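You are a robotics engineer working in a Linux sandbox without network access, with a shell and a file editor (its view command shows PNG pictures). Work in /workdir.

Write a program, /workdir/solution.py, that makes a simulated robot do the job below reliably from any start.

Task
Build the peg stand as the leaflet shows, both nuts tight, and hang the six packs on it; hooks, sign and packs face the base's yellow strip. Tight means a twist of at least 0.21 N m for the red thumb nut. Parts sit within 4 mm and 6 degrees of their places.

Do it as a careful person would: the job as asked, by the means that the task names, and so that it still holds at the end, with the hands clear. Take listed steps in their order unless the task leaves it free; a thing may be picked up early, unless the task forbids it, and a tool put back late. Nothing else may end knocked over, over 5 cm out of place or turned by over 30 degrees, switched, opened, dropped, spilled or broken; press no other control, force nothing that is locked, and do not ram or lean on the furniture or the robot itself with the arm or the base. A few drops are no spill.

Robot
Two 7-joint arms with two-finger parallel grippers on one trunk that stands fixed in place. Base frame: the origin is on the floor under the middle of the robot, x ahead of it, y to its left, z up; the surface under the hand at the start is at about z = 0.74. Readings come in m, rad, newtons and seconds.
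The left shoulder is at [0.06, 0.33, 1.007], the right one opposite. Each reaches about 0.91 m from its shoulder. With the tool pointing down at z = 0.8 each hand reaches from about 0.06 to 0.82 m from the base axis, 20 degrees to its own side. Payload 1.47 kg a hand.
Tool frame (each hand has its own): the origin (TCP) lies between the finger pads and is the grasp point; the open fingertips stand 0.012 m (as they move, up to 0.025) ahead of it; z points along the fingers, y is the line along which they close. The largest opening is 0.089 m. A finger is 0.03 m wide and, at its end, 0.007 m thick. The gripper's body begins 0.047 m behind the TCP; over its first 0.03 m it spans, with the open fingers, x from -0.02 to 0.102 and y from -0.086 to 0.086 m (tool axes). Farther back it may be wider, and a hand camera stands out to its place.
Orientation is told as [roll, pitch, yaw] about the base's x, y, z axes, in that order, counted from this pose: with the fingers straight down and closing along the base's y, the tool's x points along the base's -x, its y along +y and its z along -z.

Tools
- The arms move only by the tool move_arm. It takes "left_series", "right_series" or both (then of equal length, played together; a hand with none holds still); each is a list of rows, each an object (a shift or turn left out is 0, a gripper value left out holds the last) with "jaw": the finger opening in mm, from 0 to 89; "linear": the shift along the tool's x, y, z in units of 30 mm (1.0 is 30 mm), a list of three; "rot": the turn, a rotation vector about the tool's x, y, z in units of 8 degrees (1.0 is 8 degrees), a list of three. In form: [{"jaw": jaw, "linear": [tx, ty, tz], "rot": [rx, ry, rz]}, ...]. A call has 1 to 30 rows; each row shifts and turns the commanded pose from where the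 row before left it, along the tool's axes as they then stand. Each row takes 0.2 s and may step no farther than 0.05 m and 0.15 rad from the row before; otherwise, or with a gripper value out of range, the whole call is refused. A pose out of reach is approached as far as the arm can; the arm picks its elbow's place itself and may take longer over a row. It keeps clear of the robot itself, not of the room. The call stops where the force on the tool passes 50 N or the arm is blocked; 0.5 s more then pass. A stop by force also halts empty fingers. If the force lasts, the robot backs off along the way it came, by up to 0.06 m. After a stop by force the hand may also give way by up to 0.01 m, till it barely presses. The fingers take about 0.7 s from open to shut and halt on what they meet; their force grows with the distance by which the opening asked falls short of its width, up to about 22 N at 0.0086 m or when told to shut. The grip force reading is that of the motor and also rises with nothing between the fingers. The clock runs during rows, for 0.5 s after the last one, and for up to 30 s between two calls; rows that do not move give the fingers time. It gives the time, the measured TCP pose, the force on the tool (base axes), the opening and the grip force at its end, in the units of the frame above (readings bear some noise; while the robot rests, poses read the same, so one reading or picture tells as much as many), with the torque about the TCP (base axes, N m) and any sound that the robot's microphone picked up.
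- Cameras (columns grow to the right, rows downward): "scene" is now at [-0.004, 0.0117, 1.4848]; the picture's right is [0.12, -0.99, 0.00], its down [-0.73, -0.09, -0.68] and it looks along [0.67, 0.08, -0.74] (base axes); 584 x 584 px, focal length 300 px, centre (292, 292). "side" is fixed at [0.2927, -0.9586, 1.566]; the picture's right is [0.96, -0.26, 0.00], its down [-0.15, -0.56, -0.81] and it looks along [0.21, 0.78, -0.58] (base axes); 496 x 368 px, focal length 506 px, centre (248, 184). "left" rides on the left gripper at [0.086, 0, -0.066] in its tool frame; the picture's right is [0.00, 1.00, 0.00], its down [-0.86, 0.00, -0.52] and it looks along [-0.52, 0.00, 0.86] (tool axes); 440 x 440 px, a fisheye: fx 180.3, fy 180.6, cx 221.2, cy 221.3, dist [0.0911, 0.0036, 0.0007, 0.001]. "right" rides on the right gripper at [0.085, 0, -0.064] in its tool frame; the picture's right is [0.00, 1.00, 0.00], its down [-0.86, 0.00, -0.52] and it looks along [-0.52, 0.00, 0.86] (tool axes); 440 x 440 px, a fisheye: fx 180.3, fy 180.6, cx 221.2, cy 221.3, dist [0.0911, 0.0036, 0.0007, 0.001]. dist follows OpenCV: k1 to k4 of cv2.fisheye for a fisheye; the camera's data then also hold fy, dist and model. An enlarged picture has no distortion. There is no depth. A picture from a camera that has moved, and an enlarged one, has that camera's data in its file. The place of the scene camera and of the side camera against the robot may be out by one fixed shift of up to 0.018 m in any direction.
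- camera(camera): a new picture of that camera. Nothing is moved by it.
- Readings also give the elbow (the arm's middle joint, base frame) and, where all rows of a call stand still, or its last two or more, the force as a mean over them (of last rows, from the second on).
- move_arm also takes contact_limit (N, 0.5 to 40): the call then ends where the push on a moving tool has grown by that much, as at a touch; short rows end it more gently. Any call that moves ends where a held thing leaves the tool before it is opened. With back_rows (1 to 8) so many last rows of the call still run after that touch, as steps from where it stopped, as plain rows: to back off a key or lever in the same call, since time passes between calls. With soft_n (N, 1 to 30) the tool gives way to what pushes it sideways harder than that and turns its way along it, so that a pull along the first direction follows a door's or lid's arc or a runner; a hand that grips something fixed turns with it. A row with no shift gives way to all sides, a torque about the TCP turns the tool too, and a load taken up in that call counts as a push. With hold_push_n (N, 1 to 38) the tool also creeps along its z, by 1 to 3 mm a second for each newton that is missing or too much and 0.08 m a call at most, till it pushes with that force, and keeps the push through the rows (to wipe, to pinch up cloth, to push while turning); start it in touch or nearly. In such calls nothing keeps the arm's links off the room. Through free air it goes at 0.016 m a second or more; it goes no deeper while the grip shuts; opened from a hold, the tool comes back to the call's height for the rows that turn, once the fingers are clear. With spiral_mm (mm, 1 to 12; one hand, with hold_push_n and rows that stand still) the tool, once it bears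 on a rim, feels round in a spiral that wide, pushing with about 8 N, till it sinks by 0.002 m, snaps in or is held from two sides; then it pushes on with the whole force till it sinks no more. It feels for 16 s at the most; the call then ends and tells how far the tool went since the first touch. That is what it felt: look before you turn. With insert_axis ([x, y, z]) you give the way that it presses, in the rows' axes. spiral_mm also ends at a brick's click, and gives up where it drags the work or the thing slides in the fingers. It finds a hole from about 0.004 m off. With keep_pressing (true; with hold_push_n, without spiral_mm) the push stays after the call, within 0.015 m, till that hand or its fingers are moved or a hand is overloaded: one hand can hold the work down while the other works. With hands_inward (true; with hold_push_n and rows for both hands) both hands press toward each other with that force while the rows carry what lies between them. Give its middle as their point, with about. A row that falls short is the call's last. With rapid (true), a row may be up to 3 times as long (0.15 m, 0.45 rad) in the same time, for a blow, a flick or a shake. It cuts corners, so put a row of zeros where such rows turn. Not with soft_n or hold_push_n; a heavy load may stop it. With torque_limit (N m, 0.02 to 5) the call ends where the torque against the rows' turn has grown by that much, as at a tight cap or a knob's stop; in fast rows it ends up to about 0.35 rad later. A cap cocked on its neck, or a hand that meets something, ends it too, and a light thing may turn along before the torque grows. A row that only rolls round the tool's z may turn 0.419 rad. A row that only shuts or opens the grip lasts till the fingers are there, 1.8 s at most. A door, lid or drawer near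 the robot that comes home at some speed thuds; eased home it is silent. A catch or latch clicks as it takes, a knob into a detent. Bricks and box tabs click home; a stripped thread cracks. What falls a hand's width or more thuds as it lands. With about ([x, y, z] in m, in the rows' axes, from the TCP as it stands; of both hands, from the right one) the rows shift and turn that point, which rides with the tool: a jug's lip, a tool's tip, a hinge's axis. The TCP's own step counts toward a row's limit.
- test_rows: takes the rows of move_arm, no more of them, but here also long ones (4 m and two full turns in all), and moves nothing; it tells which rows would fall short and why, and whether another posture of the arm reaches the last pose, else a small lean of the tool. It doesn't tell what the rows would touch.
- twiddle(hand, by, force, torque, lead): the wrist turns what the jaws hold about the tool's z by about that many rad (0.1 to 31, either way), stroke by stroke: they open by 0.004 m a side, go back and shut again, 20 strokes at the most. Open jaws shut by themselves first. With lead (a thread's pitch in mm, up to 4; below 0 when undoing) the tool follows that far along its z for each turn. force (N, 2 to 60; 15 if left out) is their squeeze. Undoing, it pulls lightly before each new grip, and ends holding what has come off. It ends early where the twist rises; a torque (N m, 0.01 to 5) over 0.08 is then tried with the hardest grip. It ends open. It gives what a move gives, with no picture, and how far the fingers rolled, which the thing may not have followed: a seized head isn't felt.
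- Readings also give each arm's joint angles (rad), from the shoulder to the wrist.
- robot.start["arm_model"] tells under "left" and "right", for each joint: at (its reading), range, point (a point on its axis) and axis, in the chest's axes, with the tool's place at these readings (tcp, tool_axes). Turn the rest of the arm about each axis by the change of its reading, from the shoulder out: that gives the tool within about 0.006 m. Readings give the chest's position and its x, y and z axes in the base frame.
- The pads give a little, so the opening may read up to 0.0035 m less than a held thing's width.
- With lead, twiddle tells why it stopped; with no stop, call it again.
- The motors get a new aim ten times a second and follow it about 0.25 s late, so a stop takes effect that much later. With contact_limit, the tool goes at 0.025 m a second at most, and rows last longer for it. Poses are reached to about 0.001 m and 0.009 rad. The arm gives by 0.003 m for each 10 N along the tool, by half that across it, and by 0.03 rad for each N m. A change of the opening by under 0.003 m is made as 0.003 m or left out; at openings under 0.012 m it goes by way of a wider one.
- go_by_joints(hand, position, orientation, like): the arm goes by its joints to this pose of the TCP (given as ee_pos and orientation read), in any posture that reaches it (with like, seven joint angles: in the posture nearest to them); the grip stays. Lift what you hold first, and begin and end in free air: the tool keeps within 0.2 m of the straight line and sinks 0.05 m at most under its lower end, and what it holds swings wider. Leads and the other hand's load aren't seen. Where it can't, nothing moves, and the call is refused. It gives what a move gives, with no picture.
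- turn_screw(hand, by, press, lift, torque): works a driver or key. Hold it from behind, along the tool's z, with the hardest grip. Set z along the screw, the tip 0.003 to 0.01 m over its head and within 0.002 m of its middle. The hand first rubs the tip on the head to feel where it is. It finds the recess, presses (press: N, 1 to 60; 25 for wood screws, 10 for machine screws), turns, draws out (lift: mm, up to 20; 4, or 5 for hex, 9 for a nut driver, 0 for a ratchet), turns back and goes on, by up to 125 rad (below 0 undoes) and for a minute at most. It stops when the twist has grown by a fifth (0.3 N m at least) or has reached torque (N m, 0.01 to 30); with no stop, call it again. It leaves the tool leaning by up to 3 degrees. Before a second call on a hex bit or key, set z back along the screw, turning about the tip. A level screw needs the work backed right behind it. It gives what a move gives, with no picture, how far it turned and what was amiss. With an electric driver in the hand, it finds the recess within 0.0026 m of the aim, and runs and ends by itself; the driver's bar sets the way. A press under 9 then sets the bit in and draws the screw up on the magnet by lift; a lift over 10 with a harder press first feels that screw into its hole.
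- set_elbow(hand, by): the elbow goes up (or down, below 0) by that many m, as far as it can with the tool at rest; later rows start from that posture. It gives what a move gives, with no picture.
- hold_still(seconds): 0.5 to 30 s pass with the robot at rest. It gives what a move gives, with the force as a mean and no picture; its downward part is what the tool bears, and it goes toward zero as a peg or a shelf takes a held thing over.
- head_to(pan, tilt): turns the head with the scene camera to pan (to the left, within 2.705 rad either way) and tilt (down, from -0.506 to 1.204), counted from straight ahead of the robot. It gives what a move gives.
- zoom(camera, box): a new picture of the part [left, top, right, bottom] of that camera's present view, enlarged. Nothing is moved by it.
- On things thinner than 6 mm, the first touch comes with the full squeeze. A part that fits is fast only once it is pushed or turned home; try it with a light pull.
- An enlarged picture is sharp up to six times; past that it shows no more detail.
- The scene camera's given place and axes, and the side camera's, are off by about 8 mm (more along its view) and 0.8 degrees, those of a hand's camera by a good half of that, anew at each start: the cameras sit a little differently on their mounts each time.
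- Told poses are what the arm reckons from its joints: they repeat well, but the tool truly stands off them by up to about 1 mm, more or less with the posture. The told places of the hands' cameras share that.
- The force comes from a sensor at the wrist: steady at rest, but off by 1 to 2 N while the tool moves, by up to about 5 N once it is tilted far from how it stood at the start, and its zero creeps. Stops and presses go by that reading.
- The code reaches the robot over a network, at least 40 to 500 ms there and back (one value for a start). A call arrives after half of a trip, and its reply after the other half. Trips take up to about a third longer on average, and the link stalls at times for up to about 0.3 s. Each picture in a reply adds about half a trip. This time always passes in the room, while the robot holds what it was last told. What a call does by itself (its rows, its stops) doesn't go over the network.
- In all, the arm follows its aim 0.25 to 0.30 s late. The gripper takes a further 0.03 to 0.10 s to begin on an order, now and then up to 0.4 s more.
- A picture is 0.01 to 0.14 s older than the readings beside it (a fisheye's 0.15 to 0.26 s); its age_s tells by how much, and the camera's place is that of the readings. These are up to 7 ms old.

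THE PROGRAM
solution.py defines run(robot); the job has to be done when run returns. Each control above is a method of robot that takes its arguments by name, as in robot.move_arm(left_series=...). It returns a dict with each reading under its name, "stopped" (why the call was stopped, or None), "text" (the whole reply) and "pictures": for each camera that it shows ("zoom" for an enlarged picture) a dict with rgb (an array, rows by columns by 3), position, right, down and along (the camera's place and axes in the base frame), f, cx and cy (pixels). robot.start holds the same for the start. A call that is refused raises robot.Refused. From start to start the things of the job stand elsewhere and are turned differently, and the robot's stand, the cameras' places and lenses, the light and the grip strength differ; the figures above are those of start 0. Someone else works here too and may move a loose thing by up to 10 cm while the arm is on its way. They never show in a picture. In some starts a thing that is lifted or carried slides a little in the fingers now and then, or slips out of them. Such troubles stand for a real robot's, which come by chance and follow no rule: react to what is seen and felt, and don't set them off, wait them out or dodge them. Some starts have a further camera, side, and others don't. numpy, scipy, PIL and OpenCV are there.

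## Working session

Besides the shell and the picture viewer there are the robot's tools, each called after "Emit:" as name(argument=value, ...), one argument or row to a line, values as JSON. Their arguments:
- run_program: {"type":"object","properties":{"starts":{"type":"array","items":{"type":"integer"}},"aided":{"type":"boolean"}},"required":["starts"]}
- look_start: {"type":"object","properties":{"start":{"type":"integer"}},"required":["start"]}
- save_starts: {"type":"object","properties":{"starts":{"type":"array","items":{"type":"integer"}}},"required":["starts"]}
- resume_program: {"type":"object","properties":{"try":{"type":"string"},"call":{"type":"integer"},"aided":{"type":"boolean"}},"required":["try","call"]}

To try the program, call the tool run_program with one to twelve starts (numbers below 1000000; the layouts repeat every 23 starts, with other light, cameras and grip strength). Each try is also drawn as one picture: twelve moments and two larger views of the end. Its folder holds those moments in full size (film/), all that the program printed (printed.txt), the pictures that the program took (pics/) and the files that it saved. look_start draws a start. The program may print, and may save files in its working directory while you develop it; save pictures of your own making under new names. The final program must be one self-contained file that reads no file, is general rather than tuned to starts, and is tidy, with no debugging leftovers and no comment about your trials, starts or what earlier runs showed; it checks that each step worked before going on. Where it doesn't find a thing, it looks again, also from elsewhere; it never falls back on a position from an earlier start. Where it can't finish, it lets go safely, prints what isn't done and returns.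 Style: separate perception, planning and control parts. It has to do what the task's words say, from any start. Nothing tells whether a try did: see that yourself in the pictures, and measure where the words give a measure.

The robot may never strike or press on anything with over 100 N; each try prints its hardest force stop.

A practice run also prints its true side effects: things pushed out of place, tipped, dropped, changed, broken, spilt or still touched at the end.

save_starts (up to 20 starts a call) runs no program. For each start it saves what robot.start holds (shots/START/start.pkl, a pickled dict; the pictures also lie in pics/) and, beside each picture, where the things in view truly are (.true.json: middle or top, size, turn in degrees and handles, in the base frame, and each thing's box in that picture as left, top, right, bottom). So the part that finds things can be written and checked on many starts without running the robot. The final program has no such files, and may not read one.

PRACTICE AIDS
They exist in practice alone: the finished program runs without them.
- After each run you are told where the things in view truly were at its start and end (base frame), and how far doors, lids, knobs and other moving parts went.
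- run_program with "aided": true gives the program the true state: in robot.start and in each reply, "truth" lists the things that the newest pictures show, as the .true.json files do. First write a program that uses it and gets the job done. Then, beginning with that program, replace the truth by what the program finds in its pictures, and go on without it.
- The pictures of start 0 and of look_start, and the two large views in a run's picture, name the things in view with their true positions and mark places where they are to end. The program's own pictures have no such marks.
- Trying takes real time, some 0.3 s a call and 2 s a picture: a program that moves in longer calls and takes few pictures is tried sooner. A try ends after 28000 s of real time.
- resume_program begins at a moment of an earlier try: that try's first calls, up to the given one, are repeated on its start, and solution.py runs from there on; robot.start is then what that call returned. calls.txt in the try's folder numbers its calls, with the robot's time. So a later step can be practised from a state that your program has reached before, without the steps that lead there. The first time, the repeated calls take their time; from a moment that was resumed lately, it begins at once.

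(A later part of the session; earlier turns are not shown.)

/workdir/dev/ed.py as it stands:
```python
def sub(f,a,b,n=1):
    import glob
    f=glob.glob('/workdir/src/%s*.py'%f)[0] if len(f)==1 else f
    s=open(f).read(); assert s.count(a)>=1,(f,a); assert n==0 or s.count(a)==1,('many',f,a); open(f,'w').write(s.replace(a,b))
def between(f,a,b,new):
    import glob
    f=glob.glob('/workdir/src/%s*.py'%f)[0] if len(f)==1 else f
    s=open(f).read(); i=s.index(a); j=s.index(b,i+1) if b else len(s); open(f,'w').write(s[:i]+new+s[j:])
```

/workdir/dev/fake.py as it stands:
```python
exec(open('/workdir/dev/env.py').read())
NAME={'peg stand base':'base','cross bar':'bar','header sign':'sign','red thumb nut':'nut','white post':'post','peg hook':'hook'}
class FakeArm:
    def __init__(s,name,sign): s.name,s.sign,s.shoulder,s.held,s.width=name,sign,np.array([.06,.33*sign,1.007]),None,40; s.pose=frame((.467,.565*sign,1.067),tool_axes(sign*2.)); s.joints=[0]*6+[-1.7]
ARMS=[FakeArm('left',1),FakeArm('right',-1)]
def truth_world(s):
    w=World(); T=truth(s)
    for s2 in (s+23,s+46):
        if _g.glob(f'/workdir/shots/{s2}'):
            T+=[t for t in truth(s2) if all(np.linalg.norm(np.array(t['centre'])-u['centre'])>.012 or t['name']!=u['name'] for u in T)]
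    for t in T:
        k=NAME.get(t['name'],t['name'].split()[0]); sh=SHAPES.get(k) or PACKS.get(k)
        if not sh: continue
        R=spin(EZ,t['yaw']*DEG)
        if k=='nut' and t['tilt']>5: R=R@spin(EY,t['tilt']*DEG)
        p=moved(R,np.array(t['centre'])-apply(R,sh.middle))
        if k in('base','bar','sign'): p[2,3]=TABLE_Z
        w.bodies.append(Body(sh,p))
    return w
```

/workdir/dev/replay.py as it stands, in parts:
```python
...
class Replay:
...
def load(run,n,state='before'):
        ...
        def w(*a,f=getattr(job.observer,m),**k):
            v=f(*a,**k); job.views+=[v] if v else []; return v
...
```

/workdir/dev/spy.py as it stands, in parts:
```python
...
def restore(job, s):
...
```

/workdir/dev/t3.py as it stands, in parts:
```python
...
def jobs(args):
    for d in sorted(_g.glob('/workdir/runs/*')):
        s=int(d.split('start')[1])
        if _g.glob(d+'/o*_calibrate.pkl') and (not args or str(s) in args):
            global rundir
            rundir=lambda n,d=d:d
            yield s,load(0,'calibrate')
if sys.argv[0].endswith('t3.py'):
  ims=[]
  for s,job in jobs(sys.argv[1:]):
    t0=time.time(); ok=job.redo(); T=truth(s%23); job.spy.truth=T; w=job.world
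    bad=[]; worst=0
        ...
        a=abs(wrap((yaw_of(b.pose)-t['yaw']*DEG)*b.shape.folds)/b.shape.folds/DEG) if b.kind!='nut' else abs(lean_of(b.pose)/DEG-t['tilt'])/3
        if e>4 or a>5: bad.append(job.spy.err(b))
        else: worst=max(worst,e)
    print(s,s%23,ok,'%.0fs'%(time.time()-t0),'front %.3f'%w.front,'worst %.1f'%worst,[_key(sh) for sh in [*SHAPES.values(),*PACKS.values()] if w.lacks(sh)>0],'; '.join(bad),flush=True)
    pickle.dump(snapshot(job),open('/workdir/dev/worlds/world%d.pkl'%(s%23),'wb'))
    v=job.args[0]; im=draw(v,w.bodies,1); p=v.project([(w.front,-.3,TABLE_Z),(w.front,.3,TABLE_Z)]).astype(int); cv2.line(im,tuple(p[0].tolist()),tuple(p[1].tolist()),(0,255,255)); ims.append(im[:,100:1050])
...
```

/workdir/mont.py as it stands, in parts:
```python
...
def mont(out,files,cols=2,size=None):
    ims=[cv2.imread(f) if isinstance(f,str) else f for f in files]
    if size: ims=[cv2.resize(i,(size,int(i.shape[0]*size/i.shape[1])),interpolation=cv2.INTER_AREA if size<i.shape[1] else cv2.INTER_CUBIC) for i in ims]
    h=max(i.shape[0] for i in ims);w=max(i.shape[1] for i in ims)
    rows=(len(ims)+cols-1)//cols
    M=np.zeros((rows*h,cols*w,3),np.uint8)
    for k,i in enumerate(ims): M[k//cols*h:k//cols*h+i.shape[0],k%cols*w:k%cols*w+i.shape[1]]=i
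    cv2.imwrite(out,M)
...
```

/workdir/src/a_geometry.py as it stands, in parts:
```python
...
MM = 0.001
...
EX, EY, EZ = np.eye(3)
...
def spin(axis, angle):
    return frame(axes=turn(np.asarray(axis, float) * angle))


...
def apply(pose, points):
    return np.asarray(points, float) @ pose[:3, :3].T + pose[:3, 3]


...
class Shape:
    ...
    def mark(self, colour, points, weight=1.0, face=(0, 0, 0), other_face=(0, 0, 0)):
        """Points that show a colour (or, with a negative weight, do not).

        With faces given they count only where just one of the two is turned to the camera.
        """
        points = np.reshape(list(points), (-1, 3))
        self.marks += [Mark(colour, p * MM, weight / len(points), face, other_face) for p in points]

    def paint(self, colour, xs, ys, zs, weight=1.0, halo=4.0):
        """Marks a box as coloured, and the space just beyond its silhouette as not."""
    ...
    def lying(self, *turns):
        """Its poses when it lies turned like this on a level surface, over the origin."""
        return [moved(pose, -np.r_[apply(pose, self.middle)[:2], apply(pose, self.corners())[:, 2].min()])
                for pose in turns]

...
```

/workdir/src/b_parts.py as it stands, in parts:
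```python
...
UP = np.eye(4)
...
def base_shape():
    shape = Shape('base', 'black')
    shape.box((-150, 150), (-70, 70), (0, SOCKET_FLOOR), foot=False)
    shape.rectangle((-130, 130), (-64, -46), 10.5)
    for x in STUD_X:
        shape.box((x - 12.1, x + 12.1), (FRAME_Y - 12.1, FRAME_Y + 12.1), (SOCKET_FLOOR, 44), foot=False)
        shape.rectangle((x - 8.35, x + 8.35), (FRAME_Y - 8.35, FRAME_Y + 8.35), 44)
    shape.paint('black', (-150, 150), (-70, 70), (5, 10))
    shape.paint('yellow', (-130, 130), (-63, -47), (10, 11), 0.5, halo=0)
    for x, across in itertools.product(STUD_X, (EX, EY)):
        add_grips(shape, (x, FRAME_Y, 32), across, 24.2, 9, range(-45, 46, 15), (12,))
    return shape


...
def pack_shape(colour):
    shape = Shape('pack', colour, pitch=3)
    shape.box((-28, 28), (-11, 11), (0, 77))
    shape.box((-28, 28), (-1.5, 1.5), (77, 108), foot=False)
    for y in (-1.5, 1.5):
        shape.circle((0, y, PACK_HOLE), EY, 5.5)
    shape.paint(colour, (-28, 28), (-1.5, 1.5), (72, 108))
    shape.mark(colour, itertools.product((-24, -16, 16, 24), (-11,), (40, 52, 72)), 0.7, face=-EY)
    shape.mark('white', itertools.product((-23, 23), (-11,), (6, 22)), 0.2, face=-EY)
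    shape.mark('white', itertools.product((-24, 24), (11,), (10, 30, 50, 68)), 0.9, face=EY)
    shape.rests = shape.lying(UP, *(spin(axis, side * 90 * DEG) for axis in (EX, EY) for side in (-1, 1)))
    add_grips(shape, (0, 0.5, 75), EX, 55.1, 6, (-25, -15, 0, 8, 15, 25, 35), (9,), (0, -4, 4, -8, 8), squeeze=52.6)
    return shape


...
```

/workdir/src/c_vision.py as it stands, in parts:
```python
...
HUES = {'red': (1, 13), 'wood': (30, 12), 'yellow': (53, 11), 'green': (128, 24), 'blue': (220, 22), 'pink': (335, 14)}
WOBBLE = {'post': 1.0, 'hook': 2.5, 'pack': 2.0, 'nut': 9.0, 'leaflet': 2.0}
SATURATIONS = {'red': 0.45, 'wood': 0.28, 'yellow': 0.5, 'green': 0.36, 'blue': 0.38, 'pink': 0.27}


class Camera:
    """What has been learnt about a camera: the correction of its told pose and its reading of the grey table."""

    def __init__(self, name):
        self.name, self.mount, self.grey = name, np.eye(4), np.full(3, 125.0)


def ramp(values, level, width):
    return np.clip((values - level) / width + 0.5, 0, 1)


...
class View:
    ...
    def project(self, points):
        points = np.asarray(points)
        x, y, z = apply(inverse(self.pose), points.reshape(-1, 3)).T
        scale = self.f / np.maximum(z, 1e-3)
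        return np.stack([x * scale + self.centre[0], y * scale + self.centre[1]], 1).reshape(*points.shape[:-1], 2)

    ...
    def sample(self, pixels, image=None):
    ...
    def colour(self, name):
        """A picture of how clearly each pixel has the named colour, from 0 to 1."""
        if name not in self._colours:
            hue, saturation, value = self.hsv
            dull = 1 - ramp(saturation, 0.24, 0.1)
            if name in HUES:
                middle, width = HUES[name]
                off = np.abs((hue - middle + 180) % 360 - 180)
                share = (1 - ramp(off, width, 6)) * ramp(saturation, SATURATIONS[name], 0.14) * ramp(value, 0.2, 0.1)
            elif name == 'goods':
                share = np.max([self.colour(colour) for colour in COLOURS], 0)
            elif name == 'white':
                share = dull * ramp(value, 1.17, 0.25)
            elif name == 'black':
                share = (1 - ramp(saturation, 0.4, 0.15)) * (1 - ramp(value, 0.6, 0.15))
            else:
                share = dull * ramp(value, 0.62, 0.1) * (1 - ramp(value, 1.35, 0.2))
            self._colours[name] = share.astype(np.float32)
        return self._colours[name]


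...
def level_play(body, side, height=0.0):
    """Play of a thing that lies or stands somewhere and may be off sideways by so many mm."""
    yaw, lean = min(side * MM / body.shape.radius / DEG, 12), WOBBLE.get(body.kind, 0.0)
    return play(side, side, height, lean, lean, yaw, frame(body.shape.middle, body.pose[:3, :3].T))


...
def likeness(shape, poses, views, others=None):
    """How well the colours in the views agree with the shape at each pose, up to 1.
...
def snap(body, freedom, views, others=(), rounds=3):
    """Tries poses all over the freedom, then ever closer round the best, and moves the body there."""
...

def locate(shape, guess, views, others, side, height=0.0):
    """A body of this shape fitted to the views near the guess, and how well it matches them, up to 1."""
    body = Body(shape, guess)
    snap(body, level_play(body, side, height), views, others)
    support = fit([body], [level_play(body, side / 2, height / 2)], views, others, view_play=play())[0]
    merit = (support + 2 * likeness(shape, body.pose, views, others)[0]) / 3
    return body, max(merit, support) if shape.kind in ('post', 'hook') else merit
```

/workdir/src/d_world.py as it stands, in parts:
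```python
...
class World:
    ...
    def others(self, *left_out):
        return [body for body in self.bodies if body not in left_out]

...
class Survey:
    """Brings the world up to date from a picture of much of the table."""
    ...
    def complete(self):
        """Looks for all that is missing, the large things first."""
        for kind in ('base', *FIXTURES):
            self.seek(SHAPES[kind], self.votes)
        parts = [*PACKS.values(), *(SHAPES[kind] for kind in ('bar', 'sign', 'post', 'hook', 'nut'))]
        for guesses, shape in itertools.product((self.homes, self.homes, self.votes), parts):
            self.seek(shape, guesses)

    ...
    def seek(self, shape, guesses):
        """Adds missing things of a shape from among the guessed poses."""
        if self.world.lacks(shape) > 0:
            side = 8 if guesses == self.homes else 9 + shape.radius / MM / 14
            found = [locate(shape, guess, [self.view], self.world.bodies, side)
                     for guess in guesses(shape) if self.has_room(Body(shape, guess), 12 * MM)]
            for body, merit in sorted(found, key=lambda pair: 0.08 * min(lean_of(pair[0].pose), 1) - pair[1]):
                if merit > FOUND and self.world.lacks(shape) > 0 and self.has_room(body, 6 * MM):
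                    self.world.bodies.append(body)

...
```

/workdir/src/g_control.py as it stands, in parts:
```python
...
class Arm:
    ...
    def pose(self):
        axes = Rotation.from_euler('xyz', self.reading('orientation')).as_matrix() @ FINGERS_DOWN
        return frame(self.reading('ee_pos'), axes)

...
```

View /tmp/a.png

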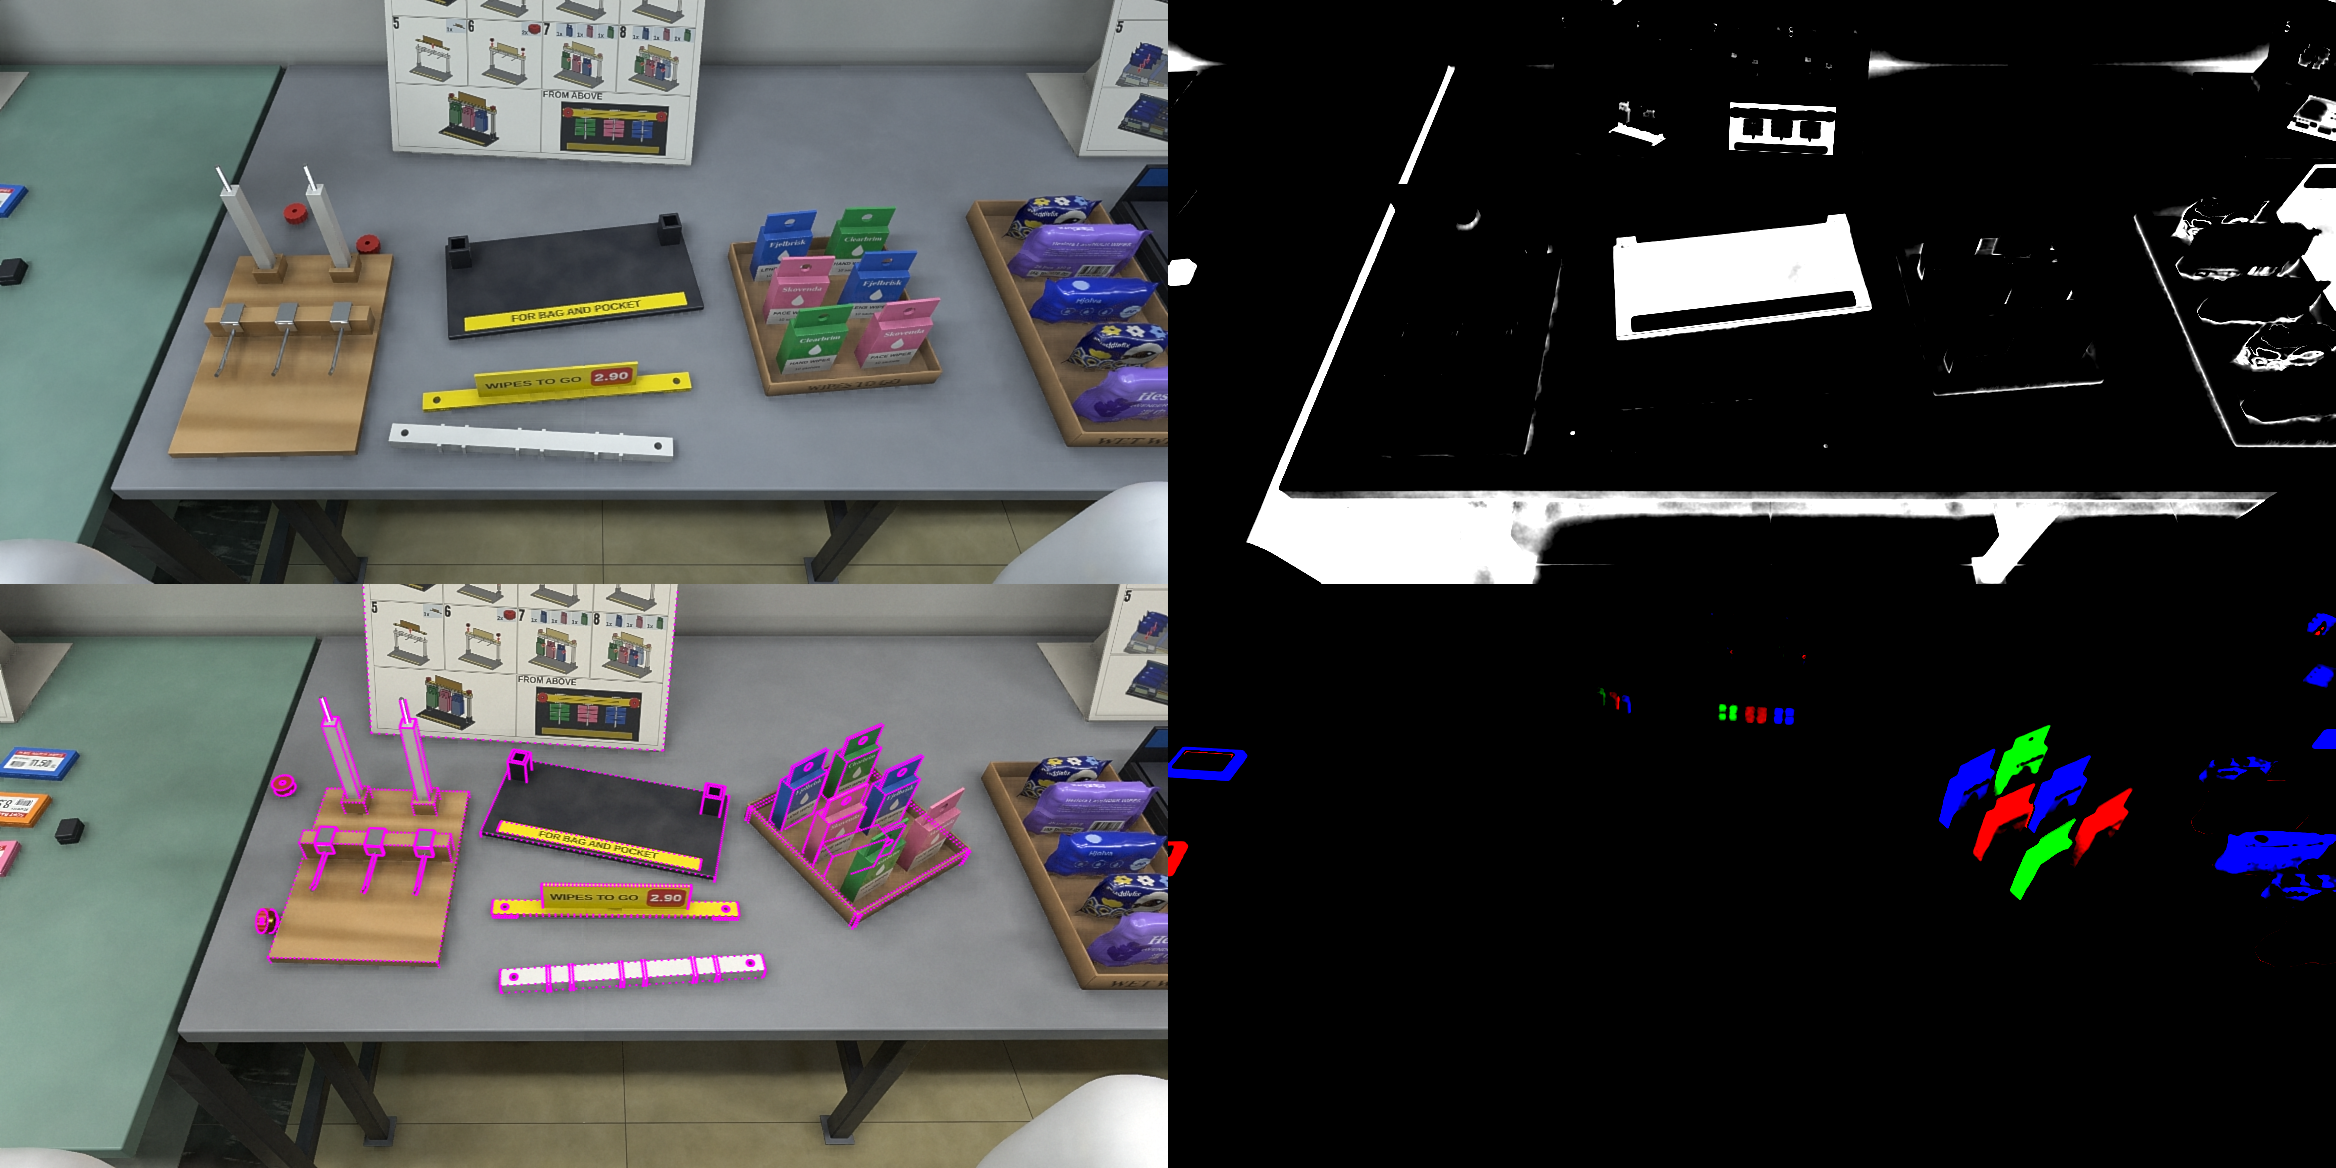

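```bash
cd /workdir && python3 - <<'EOF'
exec(open('dev/ed.py').read())
sub('b',"shape.paint('yellow', (-130, 130), (-63, -47), (10, 11), 0.5, halo=0)","shape.mark('yellow', itertools.product((-124, -105, -90, 90, 105, 124), (-55,), (10,)), 1.2)")
between('b',"    shape.mark(colour, itertools.product((-24, -16","    shape.rests = shape.lying(UP, *(","""    shape.mark(colour, itertools.product((-20, 0, 20), (-7, 7), (77,)), 0.4)
    for side in (-1, 1):
        shape.mark(colour, itertools.product((side * 28,), (-5, 5), (35, 50, 68)), 0.4, face=side * EX)
    shape.mark(colour, itertools.product((-24, -16, 16, 24), (-11,), (40, 52, 72)), 0.4, face=-EY)
    shape.mark(colour, itertools.product((-20, 20), (-11,), (6, 20)), -0.3, face=-EY)
    shape.mark(colour, itertools.product((-20, 20), (11,), (10, 30, 50, 65)), -0.9, face=EY)
""")
sub('c',"'green': 0.36, 'blue': 0.38, 'pink': 0.27","'green': 0.33, 'blue': 0.36, 'pink': 0.24")
sub('c',"""def locate(shape, guess, views, others, side, height=0.0):""","""def locate(shape, guess, views, others, side, height=0.0, rough=False):""")
sub('c',"""    snap(body, level_play(body, side, height), views, others)
""","""    if rough:
        snap(body, level_play(body, side, height), views, others, rounds=1)
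    snap(body, level_play(body, side, height), views, others)
""")
sub('d',"""            side = 8 if guesses == self.homes else 9 + shape.radius / MM / 14
            found = [locate(shape, guess, [self.view], self.world.bodies, side)
""","""            rough = guesses == self.votes and shape.radius > 0.1
            found = [locate(shape, guess, [self.view], self.world.bodies, 20 if rough else 9, rough=rough)
""")
sub('dev/t3.py',"t0=time.time(); ok=job.redo();","t0=time.time(); job.world.bodies=[]; Survey(job.world,job.args[0]).complete(); ok=job.redo();")
sub('dev/t3.py',"""    for d in sorted(_g.glob('/workdir/runs/*')):
        s=int(d.split('start')[1])
        if _g.glob(d+'/o*_calibrate.pkl') and (not args or str(s) in args):""","""    ds={int(d.split('start')[1]):d for d in sorted(_g.glob('/workdir/runs/*')) if _g.glob(d+'/o*_calibrate.pkl')}
    for s,d in sorted(ds.items()):
        if not args or str(s) in args or ('odd' in args and s%2) or ('even' in args and not s%2):""")
sub('dev/t3.py',"if e>4 or a>5:","if e>5 or a>6:")
EOF
export OMP_NUM_THREADS=1 OPENBLAS_NUM_THREADS=1; (python3 dev/t3.py odd > /tmp/o1 &  python3 dev/t3.py even > /tmp/o2; wait; cat /tmp/o1 /tmp/o2 | cut -c1-250)
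```

```text
231 1 True 16s front 0.401 worst 3.7 [] green e[ 1.8 -1.2 -0. ] a-180 t1/0
233 3 True 16s front 0.349 worst 2.0 ['nut'] green e[-0.  -1.3 -0. ] a180 t0/0; pink e[ 0.5 -1.3 -0. ] a-180 t0/0; pink e[ 0.3 -1.  -0. ] a180 t0/0; nut e[ 0.3 -0.1  1.3] a-6 t109/90
235 5 True 15s front 0.248 worst 1.6 [] nut e[ 2.4 -0.1  2.6] a-0 t23/0
237 7 True 15s front 0.344 worst 2.5 [] 
239 9 True 16s front 0.256 worst 4.1 [] 
241 11 True 17s front 0.404 worst 4.9 [] green e[-1.  -0.4 -0. ] a-179 t1/0; blue e[-0.3  0.7  0. ] a-179 t1/0; nut e[ 5.   4.5 -2.2] a-4 t22/24
243 13 True 16s front 0.399 worst 4.4 [] green e[ 3.3 -2.7 -0. ] a-176 t1/0
245 15 True 17s front 0.455 worst 3.9 [] green e[-0.9 -0.9 -0. ] a180 t1/0
247 17 True 17s front 0.344 worst 3.1 [] post e[ 1.1 -1.8  0.5] a11 t1/0
249 19 True 16s front 0.359 worst 3.5 ['nut'] green e[-0.3 -1.1 -0. ] a179 t0/0; pink e[-0.1 -1.  -0. ] a179 t1/0
251 21 True 16s front 0.402 worst 3.6 [] green e[ 1.7 -2.  -0.1] a180 t1/0
0 0 True 15s front 0.400 worst 3.4 [] 
232 2 True 15s front 0.358 worst 3.2 [] green e[ 1.7 -1.  -0. ] a179 t1/0
234 4 True 16s front 0.259 worst 4.8 [] green e[ 4.  -1.6 -0. ] a179 t1/0; nut e[-4.2 -2.8  2.8] a-7 t3/0
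236 6 True 16s front 0.357 worst 3.7 [] green e[ 0.5 -0.2 -0. ] a180 t0/0
238 8 True 16s front 0.398 worst 2.0 [] green e[ 2.1 -0.4 -0. ] a-177 t1/0; blue e[ 1.2 -0.  -0. ] a-179 t1/0
240 10 True 15s front 0.409 worst 3.2 [] nut e[-7.8 -3.4  7.5] a-10 t111/180
242 12 True 17s front 0.404 worst 2.5 [] green e[ 3.  -1.8 -0. ] a180 t1/0
244 14 True 17s front 0.307 worst 3.4 [] nut e[-1.7 -0.3  5. ] a-6 t90/0
246 16 True 17s front 0.255 worst 4.1 [] green e[-0.4 -2.3 -0. ] a179 t2/0
248 18 True 15s front 0.307 worst 3.6 [] 
250 20 True 16s front 0.347 worst 3.5 [] green e[ 0.3 -1.9  0. ] a-179 t1/0
252 22 True 17s front 0.357 worst 1.8 [] green e[ 0.3 -2.  -0.1] a-180 t0/0; green e[ 0.8 -2.1 -0. ] a-180 t0/0; pink e[ 0.7 -2.  -0. ] a180 t1/0; pink e[ 0.5 -1.4 -0. ] a180 t0/0; blue e[ 0.6 -1.8  0. ] a180 t0/0; nut e[ 1.2 -0.1 -1.5] a5 t50/90
```

```bash
cd /workdir && python3 - <<'EOF'
exec(open('dev/ed.py').read())
between('b',"    shape.mark(colour, itertools.product((-24, -16","    shape.rests = shape.lying(UP, *(","""    shape.mark('pale ' + colour, itertools.product((-23, -15, 15, 23), (-11,), (42, 54, 71)), 0.5, face=-EY)
    shape.mark('pale ' + colour, itertools.product((-23, -15, 15, 23), (11,), (42, 54, 71)), -1.2, face=EY)
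""")
sub('c',"""            if name in HUES:
                middle, width = HUES[name]
                off = np.abs((hue - middle + 180) % 360 - 180)
                share = (1 - ramp(off, width, 6)) * ramp(saturation, SATURATIONS[name], 0.14) * ramp(value, 0.2, 0.1)
""","""            if name.split()[-1] in HUES:
                middle, width, least = HUES[name.split()[-1]]
                off, least = np.abs((hue - middle + 180) % 360 - 180), 0.16 if 'pale' in name else least
                share = (1 - ramp(off, width, 6)) * ramp(saturation, least, 0.12) * ramp(value, 0.2, 0.1)
""")
between('c',"HUES = ","class Camera","""HUES = {'red': (1, 13, 0.45), 'wood': (30, 12, 0.28), 'yellow': (53, 11, 0.5),  # hue, its spread, least saturation
        'green': (128, 24, 0.33), 'blue': (220, 22, 0.36), 'pink': (335, 14, 0.24)}
WOBBLE = {'post': 1.0, 'hook': 2.5, 'pack': 2.0, 'nut': 9.0, 'leaflet': 2.0}


""")
EOF
export OMP_NUM_THREADS=1 OPENBLAS_NUM_THREADS=1; (python3 dev/t3.py odd > /tmp/o1 &  python3 dev/t3.py even > /tmp/o2; wait; cat /tmp/o1 /tmp/o2 | cut -c1-250 | grep -v '\[\] $')
```

```text
233 3 True 15s front 0.349 worst 2.0 ['nut'] nut e[ 0.3 -0.1  1.3] a-6 t109/90
241 11 True 16s front 0.404 worst 4.9 [] green e[-1.  -0.4 -0. ] a-179 t1/0; nut e[ 5.   4.5 -2.2] a-4 t22/24
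243 13 True 14s front 0.399 worst 4.4 [] green e[ 3.3 -2.6 -0. ] a-177 t1/0
247 17 True 16s front 0.344 worst 3.0 [] post e[ 1.1 -1.8  0.5] a11 t1/0
249 19 True 15s front 0.359 worst 3.5 ['nut'] 
232 2 True 15s front 0.358 worst 3.2 [] green e[ 1.8 -1.1 -0. ] a179 t2/0
234 4 True 15s front 0.259 worst 4.7 [] nut e[-4.  -2.3  2.7] a-3 t3/0
238 8 True 15s front 0.398 worst 1.9 [] green e[ 2.1 -0.4 -0. ] a-177 t1/0
240 10 True 14s front 0.409 worst 3.2 ['nut'] 
244 14 True 16s front 0.307 worst 3.4 [] nut e[-1.7 -0.3  5. ] a-6 t90/0
252 22 True 15s front 0.357 worst 2.3 [] green e[ 0.3 -2.  -0.1] a-180 t0/0; pink e[ 1.2 -2.2 -0.1] a180 t1/0; pink e[ 0.5 -1.4 -0. ] a180 t0/0; nut e[ 1.2 -0.1 -1.5] a5 t50/90
```

```bash
cd /workdir && cat > /tmp/l4.py <<'EOF'
exec(open('/workdir/dev/t3.py').read().replace("sys.argv[0].endswith('t3.py')","False"))
ims=[]
for s,job in jobs(sys.argv[1:]):
    restore(job,pickle.load(open('dev/worlds/world%d.pkl'%(s%23),'rb')))
    v=job.args[0]; w=job.world
    for b in w.bodies:
        if b.kind!='pack' or b.pose[0,1]>0: continue
        P=b.pose@spin(EZ,math.pi)
        X,Z=np.meshgrid(np.arange(-40,40,.4),np.arange(115,-5,-.4))
        px=v.project(apply(P,np.stack([X,0*X-11,Z],-1).reshape(-1,3)*MM)); im=v.sample(px).reshape(*X.shape,3)
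        m=np.stack([0*X]+[255*v.sample(px,v.colour(c+b.shape.colour)).reshape(X.shape) for c in('','pale ')],-1)
        ims+=[im.astype(np.uint8)[...,::-1],m.astype(np.uint8)]
        print(s,[likeness(b.shape,p,[v],w.others(b))[0].round(2) for p in (P,b.pose)],[likeness(b.shape,p,[v])[0].round(2) for p in (P,b.pose)])
mont('/tmp/a.png',ims,6)
EOF
python3 /tmp/l4.py 241 243 252 232
```

```text
232 [np.float64(0.64), np.float64(0.51)] [np.float64(0.55), np.float64(0.62)]
241 [np.float64(0.64), np.float64(0.41)] [np.float64(0.5), np.float64(0.54)]
243 [np.float64(0.65), np.float64(0.43)] [np.float64(0.53), np.float64(0.59)]
252 [np.float64(0.49), np.float64(0.87)] [np.float64(0.49), np.float64(0.87)]
252 [np.float64(0.54), np.float64(0.75)] [np.float64(0.54), np.float64(0.75)]
252 [np.float64(0.48), np.float64(0.66)] [np.float64(0.48), np.float64(0.66)]
```

View /tmp/a.png

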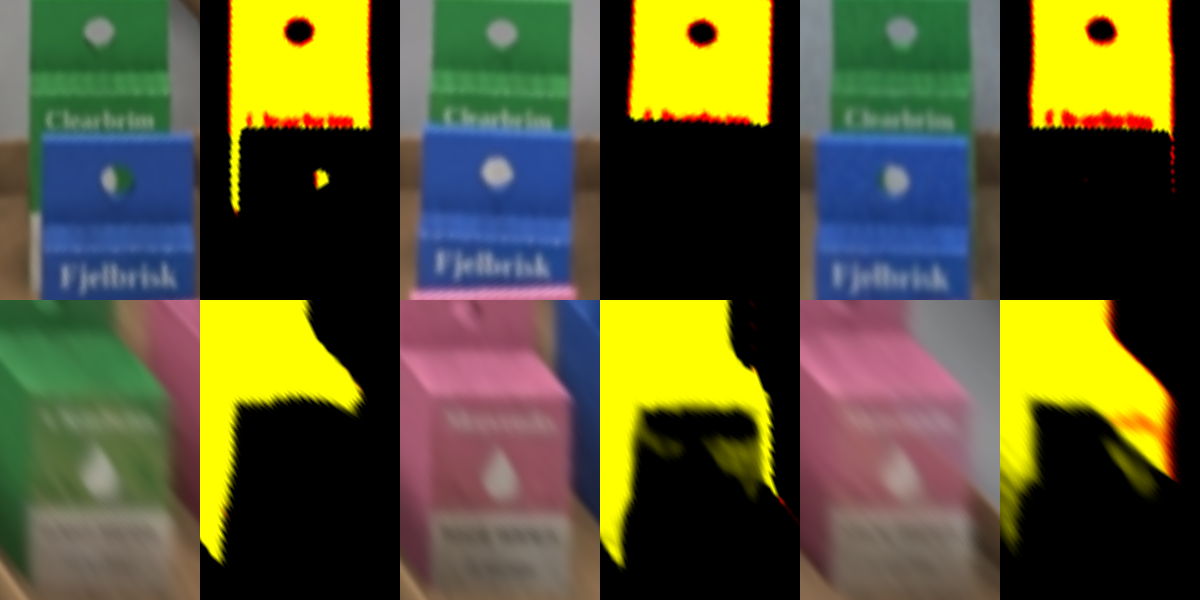

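```bash
cd /workdir && python3 - <<'EOF'
exec(open('dev/ed.py').read())
between('b',"    shape.mark('pale ' + colour","    shape.rests = shape.lying(UP, *(","""    shape.mark('tinted', itertools.product((-23, -15, 15, 23), (-11,), (42, 54, 71)), 0.5, face=-EY)
    shape.mark('tinted', itertools.product((-23, -15, 15, 23), (11,), (42, 54, 71)), -1.2, face=EY)
""")
between('c',"            if name.split()[-1] in HUES:","            elif name == 'goods'","""            if name in HUES:
                middle, width, least = HUES[name]
                off = np.abs((hue - middle + 180) % 360 - 180)
                share = (1 - ramp(off, width, 6)) * ramp(saturation, least, 0.12) * ramp(value, 0.2, 0.1)
            elif name == 'tinted':
                share = 1 - dull
""")
EOF
export OMP_NUM_THREADS=1 OPENBLAS_NUM_THREADS=1; (python3 dev/t3.py odd > /tmp/o1 &  python3 dev/t3.py even > /tmp/o2; wait; cat /tmp/o1 /tmp/o2 | cut -c1-250 | grep -v '\[\] $'); (python3 dev/p1.py 1 3 5 7 9 11 13 15 17 19 21 > /tmp/p1 2>&1 &  python3 dev/p1.py 2 6 8 10 12 14 16 18 20 22 > /tmp/p2 2>&1 ; wait) ; cat /tmp/p1 /tmp/p2 | cut -c1-170
```

```text
233 3 True 15s front 0.349 worst 2.0 ['nut'] nut e[ 0.3 -0.1  1.3] a-6 t109/90
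241 11 True 18s front 0.404 worst 4.9 [] nut e[ 5.   4.5 -2.2] a-4 t22/24
247 17 True 16s front 0.344 worst 3.0 [] post e[ 1.1 -1.8  0.5] a11 t1/0
249 19 True 15s front 0.359 worst 3.5 ['nut'] 
234 4 True 16s front 0.259 worst 4.8 [] nut e[-4.  -2.3  2.7] a-3 t3/0
240 10 True 16s front 0.409 worst 3.2 ['nut'] 
244 14 True 17s front 0.307 worst 3.4 [] nut e[-1.7 -0.3  5. ] a-6 t90/0
252 22 True 16s front 0.357 worst 4.6 [] nut e[ 1.2 -0.1 -1.5] a5 t50/90
=== layout 1 base [678.   15.5 740. ] y106 l0 front 0.40
  clear R bar (478,26 y-90 t0 m175)->(661,-450 y-150 t0 m111 l0) RELAY 3.7s 0.4s 
  clear L sign (537,68 y-90 t0 m180)->(433,318 y-90 t0 m243 l0) RELAY 6.3s 0.1s 
  drag to [498.  -14.5 740. ] y91 l0 ['[456.1 114.9 785.2] y-179 t0', '[ 459.8 -145.1  785.2] y-179 t0'] 1.3s
  hops 17 22s
=== layout 3 base [650.8   1.  740. ] y-101 l0 front 0.35
  drag to [605.8  31.  740. ] y-86 l0 ['[633.1 163.2 784.7] y-176 t15', '[655.  -95.9 785.2] y-176 t0'] 1.0s
  L nut (679,222 y107 t10 m115)->(428,2 y89 t29 m238 l89) RELAY 5.6s 0.7s  NOROUTE-carry
  R nut (428,-13 y89 t29 m238)->(465,73 y-67 t59 m182 l0) RELAY 5.8s 0.5s 
  FAIL right nut
Traceback (most recent call last):
  File "/workdir/dev/p1.py", line 42, in <module>
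    for l in ls: simulate(l,v)
                 ~~~~~~~~^^^^^
  File "/workdir/dev/p1.py", line 34, in simulate
    if h is None: print('  FAIL',slot.name); w.loose(slot.shape)[0].pose=w.goal(slot); w.loose(slot.shape)[0].slot=slot; break
                                             ~~~~~~~~~~~~~~~~~~~^^^
IndexError: list index out of range
=== layout 2 base [612.2  36.9 740. ] y-3 l0 front 0.36
  clear R sign (371,1 y-88 t0 m181)->(702,-209 y-60 t0 m71 l0) RELAY 25.1s 0.2s 
  clear R bar (421,-25 y87 t0 m231)->(402,-245 y89 t0 m212 l0) RELAY 3.7s 0.1s 
  drag to [537.2  36.9 740. ] y12 l0 ['[652.9 102.  784.7] y-168 t15', '[401.7  49.3 785.2] y-78 t0'] 1.2s
  L nut (633,197 y89 t34 m150)->(458,-110 y135 t59 m117 l0) RELAY 6.2s 1.7s  NOROUTE-carry NOROUTE-park
  R pink (502,-368 y-27 t0 m275)->(522,105 y-78 t0 m74 l0) 0.1s 1.2s  NOROUTE-carry
  R blue (660,-354 y-28 t16 m180)->(444,88 y-78 t15 m100 l0) 0.0s 1.4s  NOROUTE-carry
  R green (619,-434 y146 t1 m156)->(468,-120 y90 t0 m260 l0) RELAY 0.5s 0.2s 
  R pink (603,-322 y-31 t0 m175)->(517,130 y-78 t0 m62 l0) 0.0s 0.9s  NOROUTE-carry
  hops 19 49s
=== layout 6 base [628.8  66.7 740. ] y92 l0 front 0.36
  clear L sign (502,52 y81 t0 m202)->(377,-5 y89 t0 m187 l0) RELAY 6.5s 0.1s 
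  drag to [523.8  36.7 740. ] y92 l0 ['[478.6 165.  785.2] y-178 t0', '[489.  -94.8 785.2] y-178 t0'] 1.2s
  FAIL hook for the blue packs
  R blue (646,-283 y-154 t14 m69)->(677,-33 y90 t14 m62 l0) RELAY 0.9s 0.2s 
  R blue (653,-176 y30 t0 m107)->(535,117 y-177 t0 m58 l0) 0.0s 1.1s  NOROUTE-carry
  hops 16 18s
=== layout 8 base [709.8 -31.9 740. ] y-88 l0 front 0.40
  clear L sign (539,-78 y-87 t0 m95)->(418,-5 y-90 t0 m228 l0) RELAY 5.3s 0.1s 
  drag to [589.8 -31.9 740. ] y-88 l0 ['[621.8  99.4 784.7] y-178 t15', '[ 631.  -160.5  784.7] y-178 t15'] 0.9s
  FAIL cross bar
  L nut (792,157 y138 t15 m32)->(447,0 y-157 t15 m198 l0) RELAY 5.1s 0.4s 
  hops 16 18s
=== layout 10 base [695.8  52.  740. ] y-81 l0 front 0.41
  clear R sign (517,53 y-96 t0 m127)->(440,-341 y-90 t0 m250 l0) RELAY 5.2s 0.1s 
  drag to [560.8  82.  740. ] y-96 l0 ['[614.6 207.  785.2] y174 t0', '[583.2 -51.1 784.7] y174 t15'] 0.9s
  FAIL right nut
Traceback (most recent call last):
  File "/workdir/dev/p1.py", line 42, in <module>
    for l in ls: simulate(l,v)
                 ~~~~~~~~^^^^^
  File "/workdir/dev/p1.py", line 34, in simulate
    if h is None: print('  FAIL',slot.name); w.loose(slot.shape)[0].pose=w.goal(slot); w.loose(slot.shape)[0].slot=slot; break
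                                             ~~~~~~~~~~~~~~~~~~~^^^
IndexError: list index out of range
```

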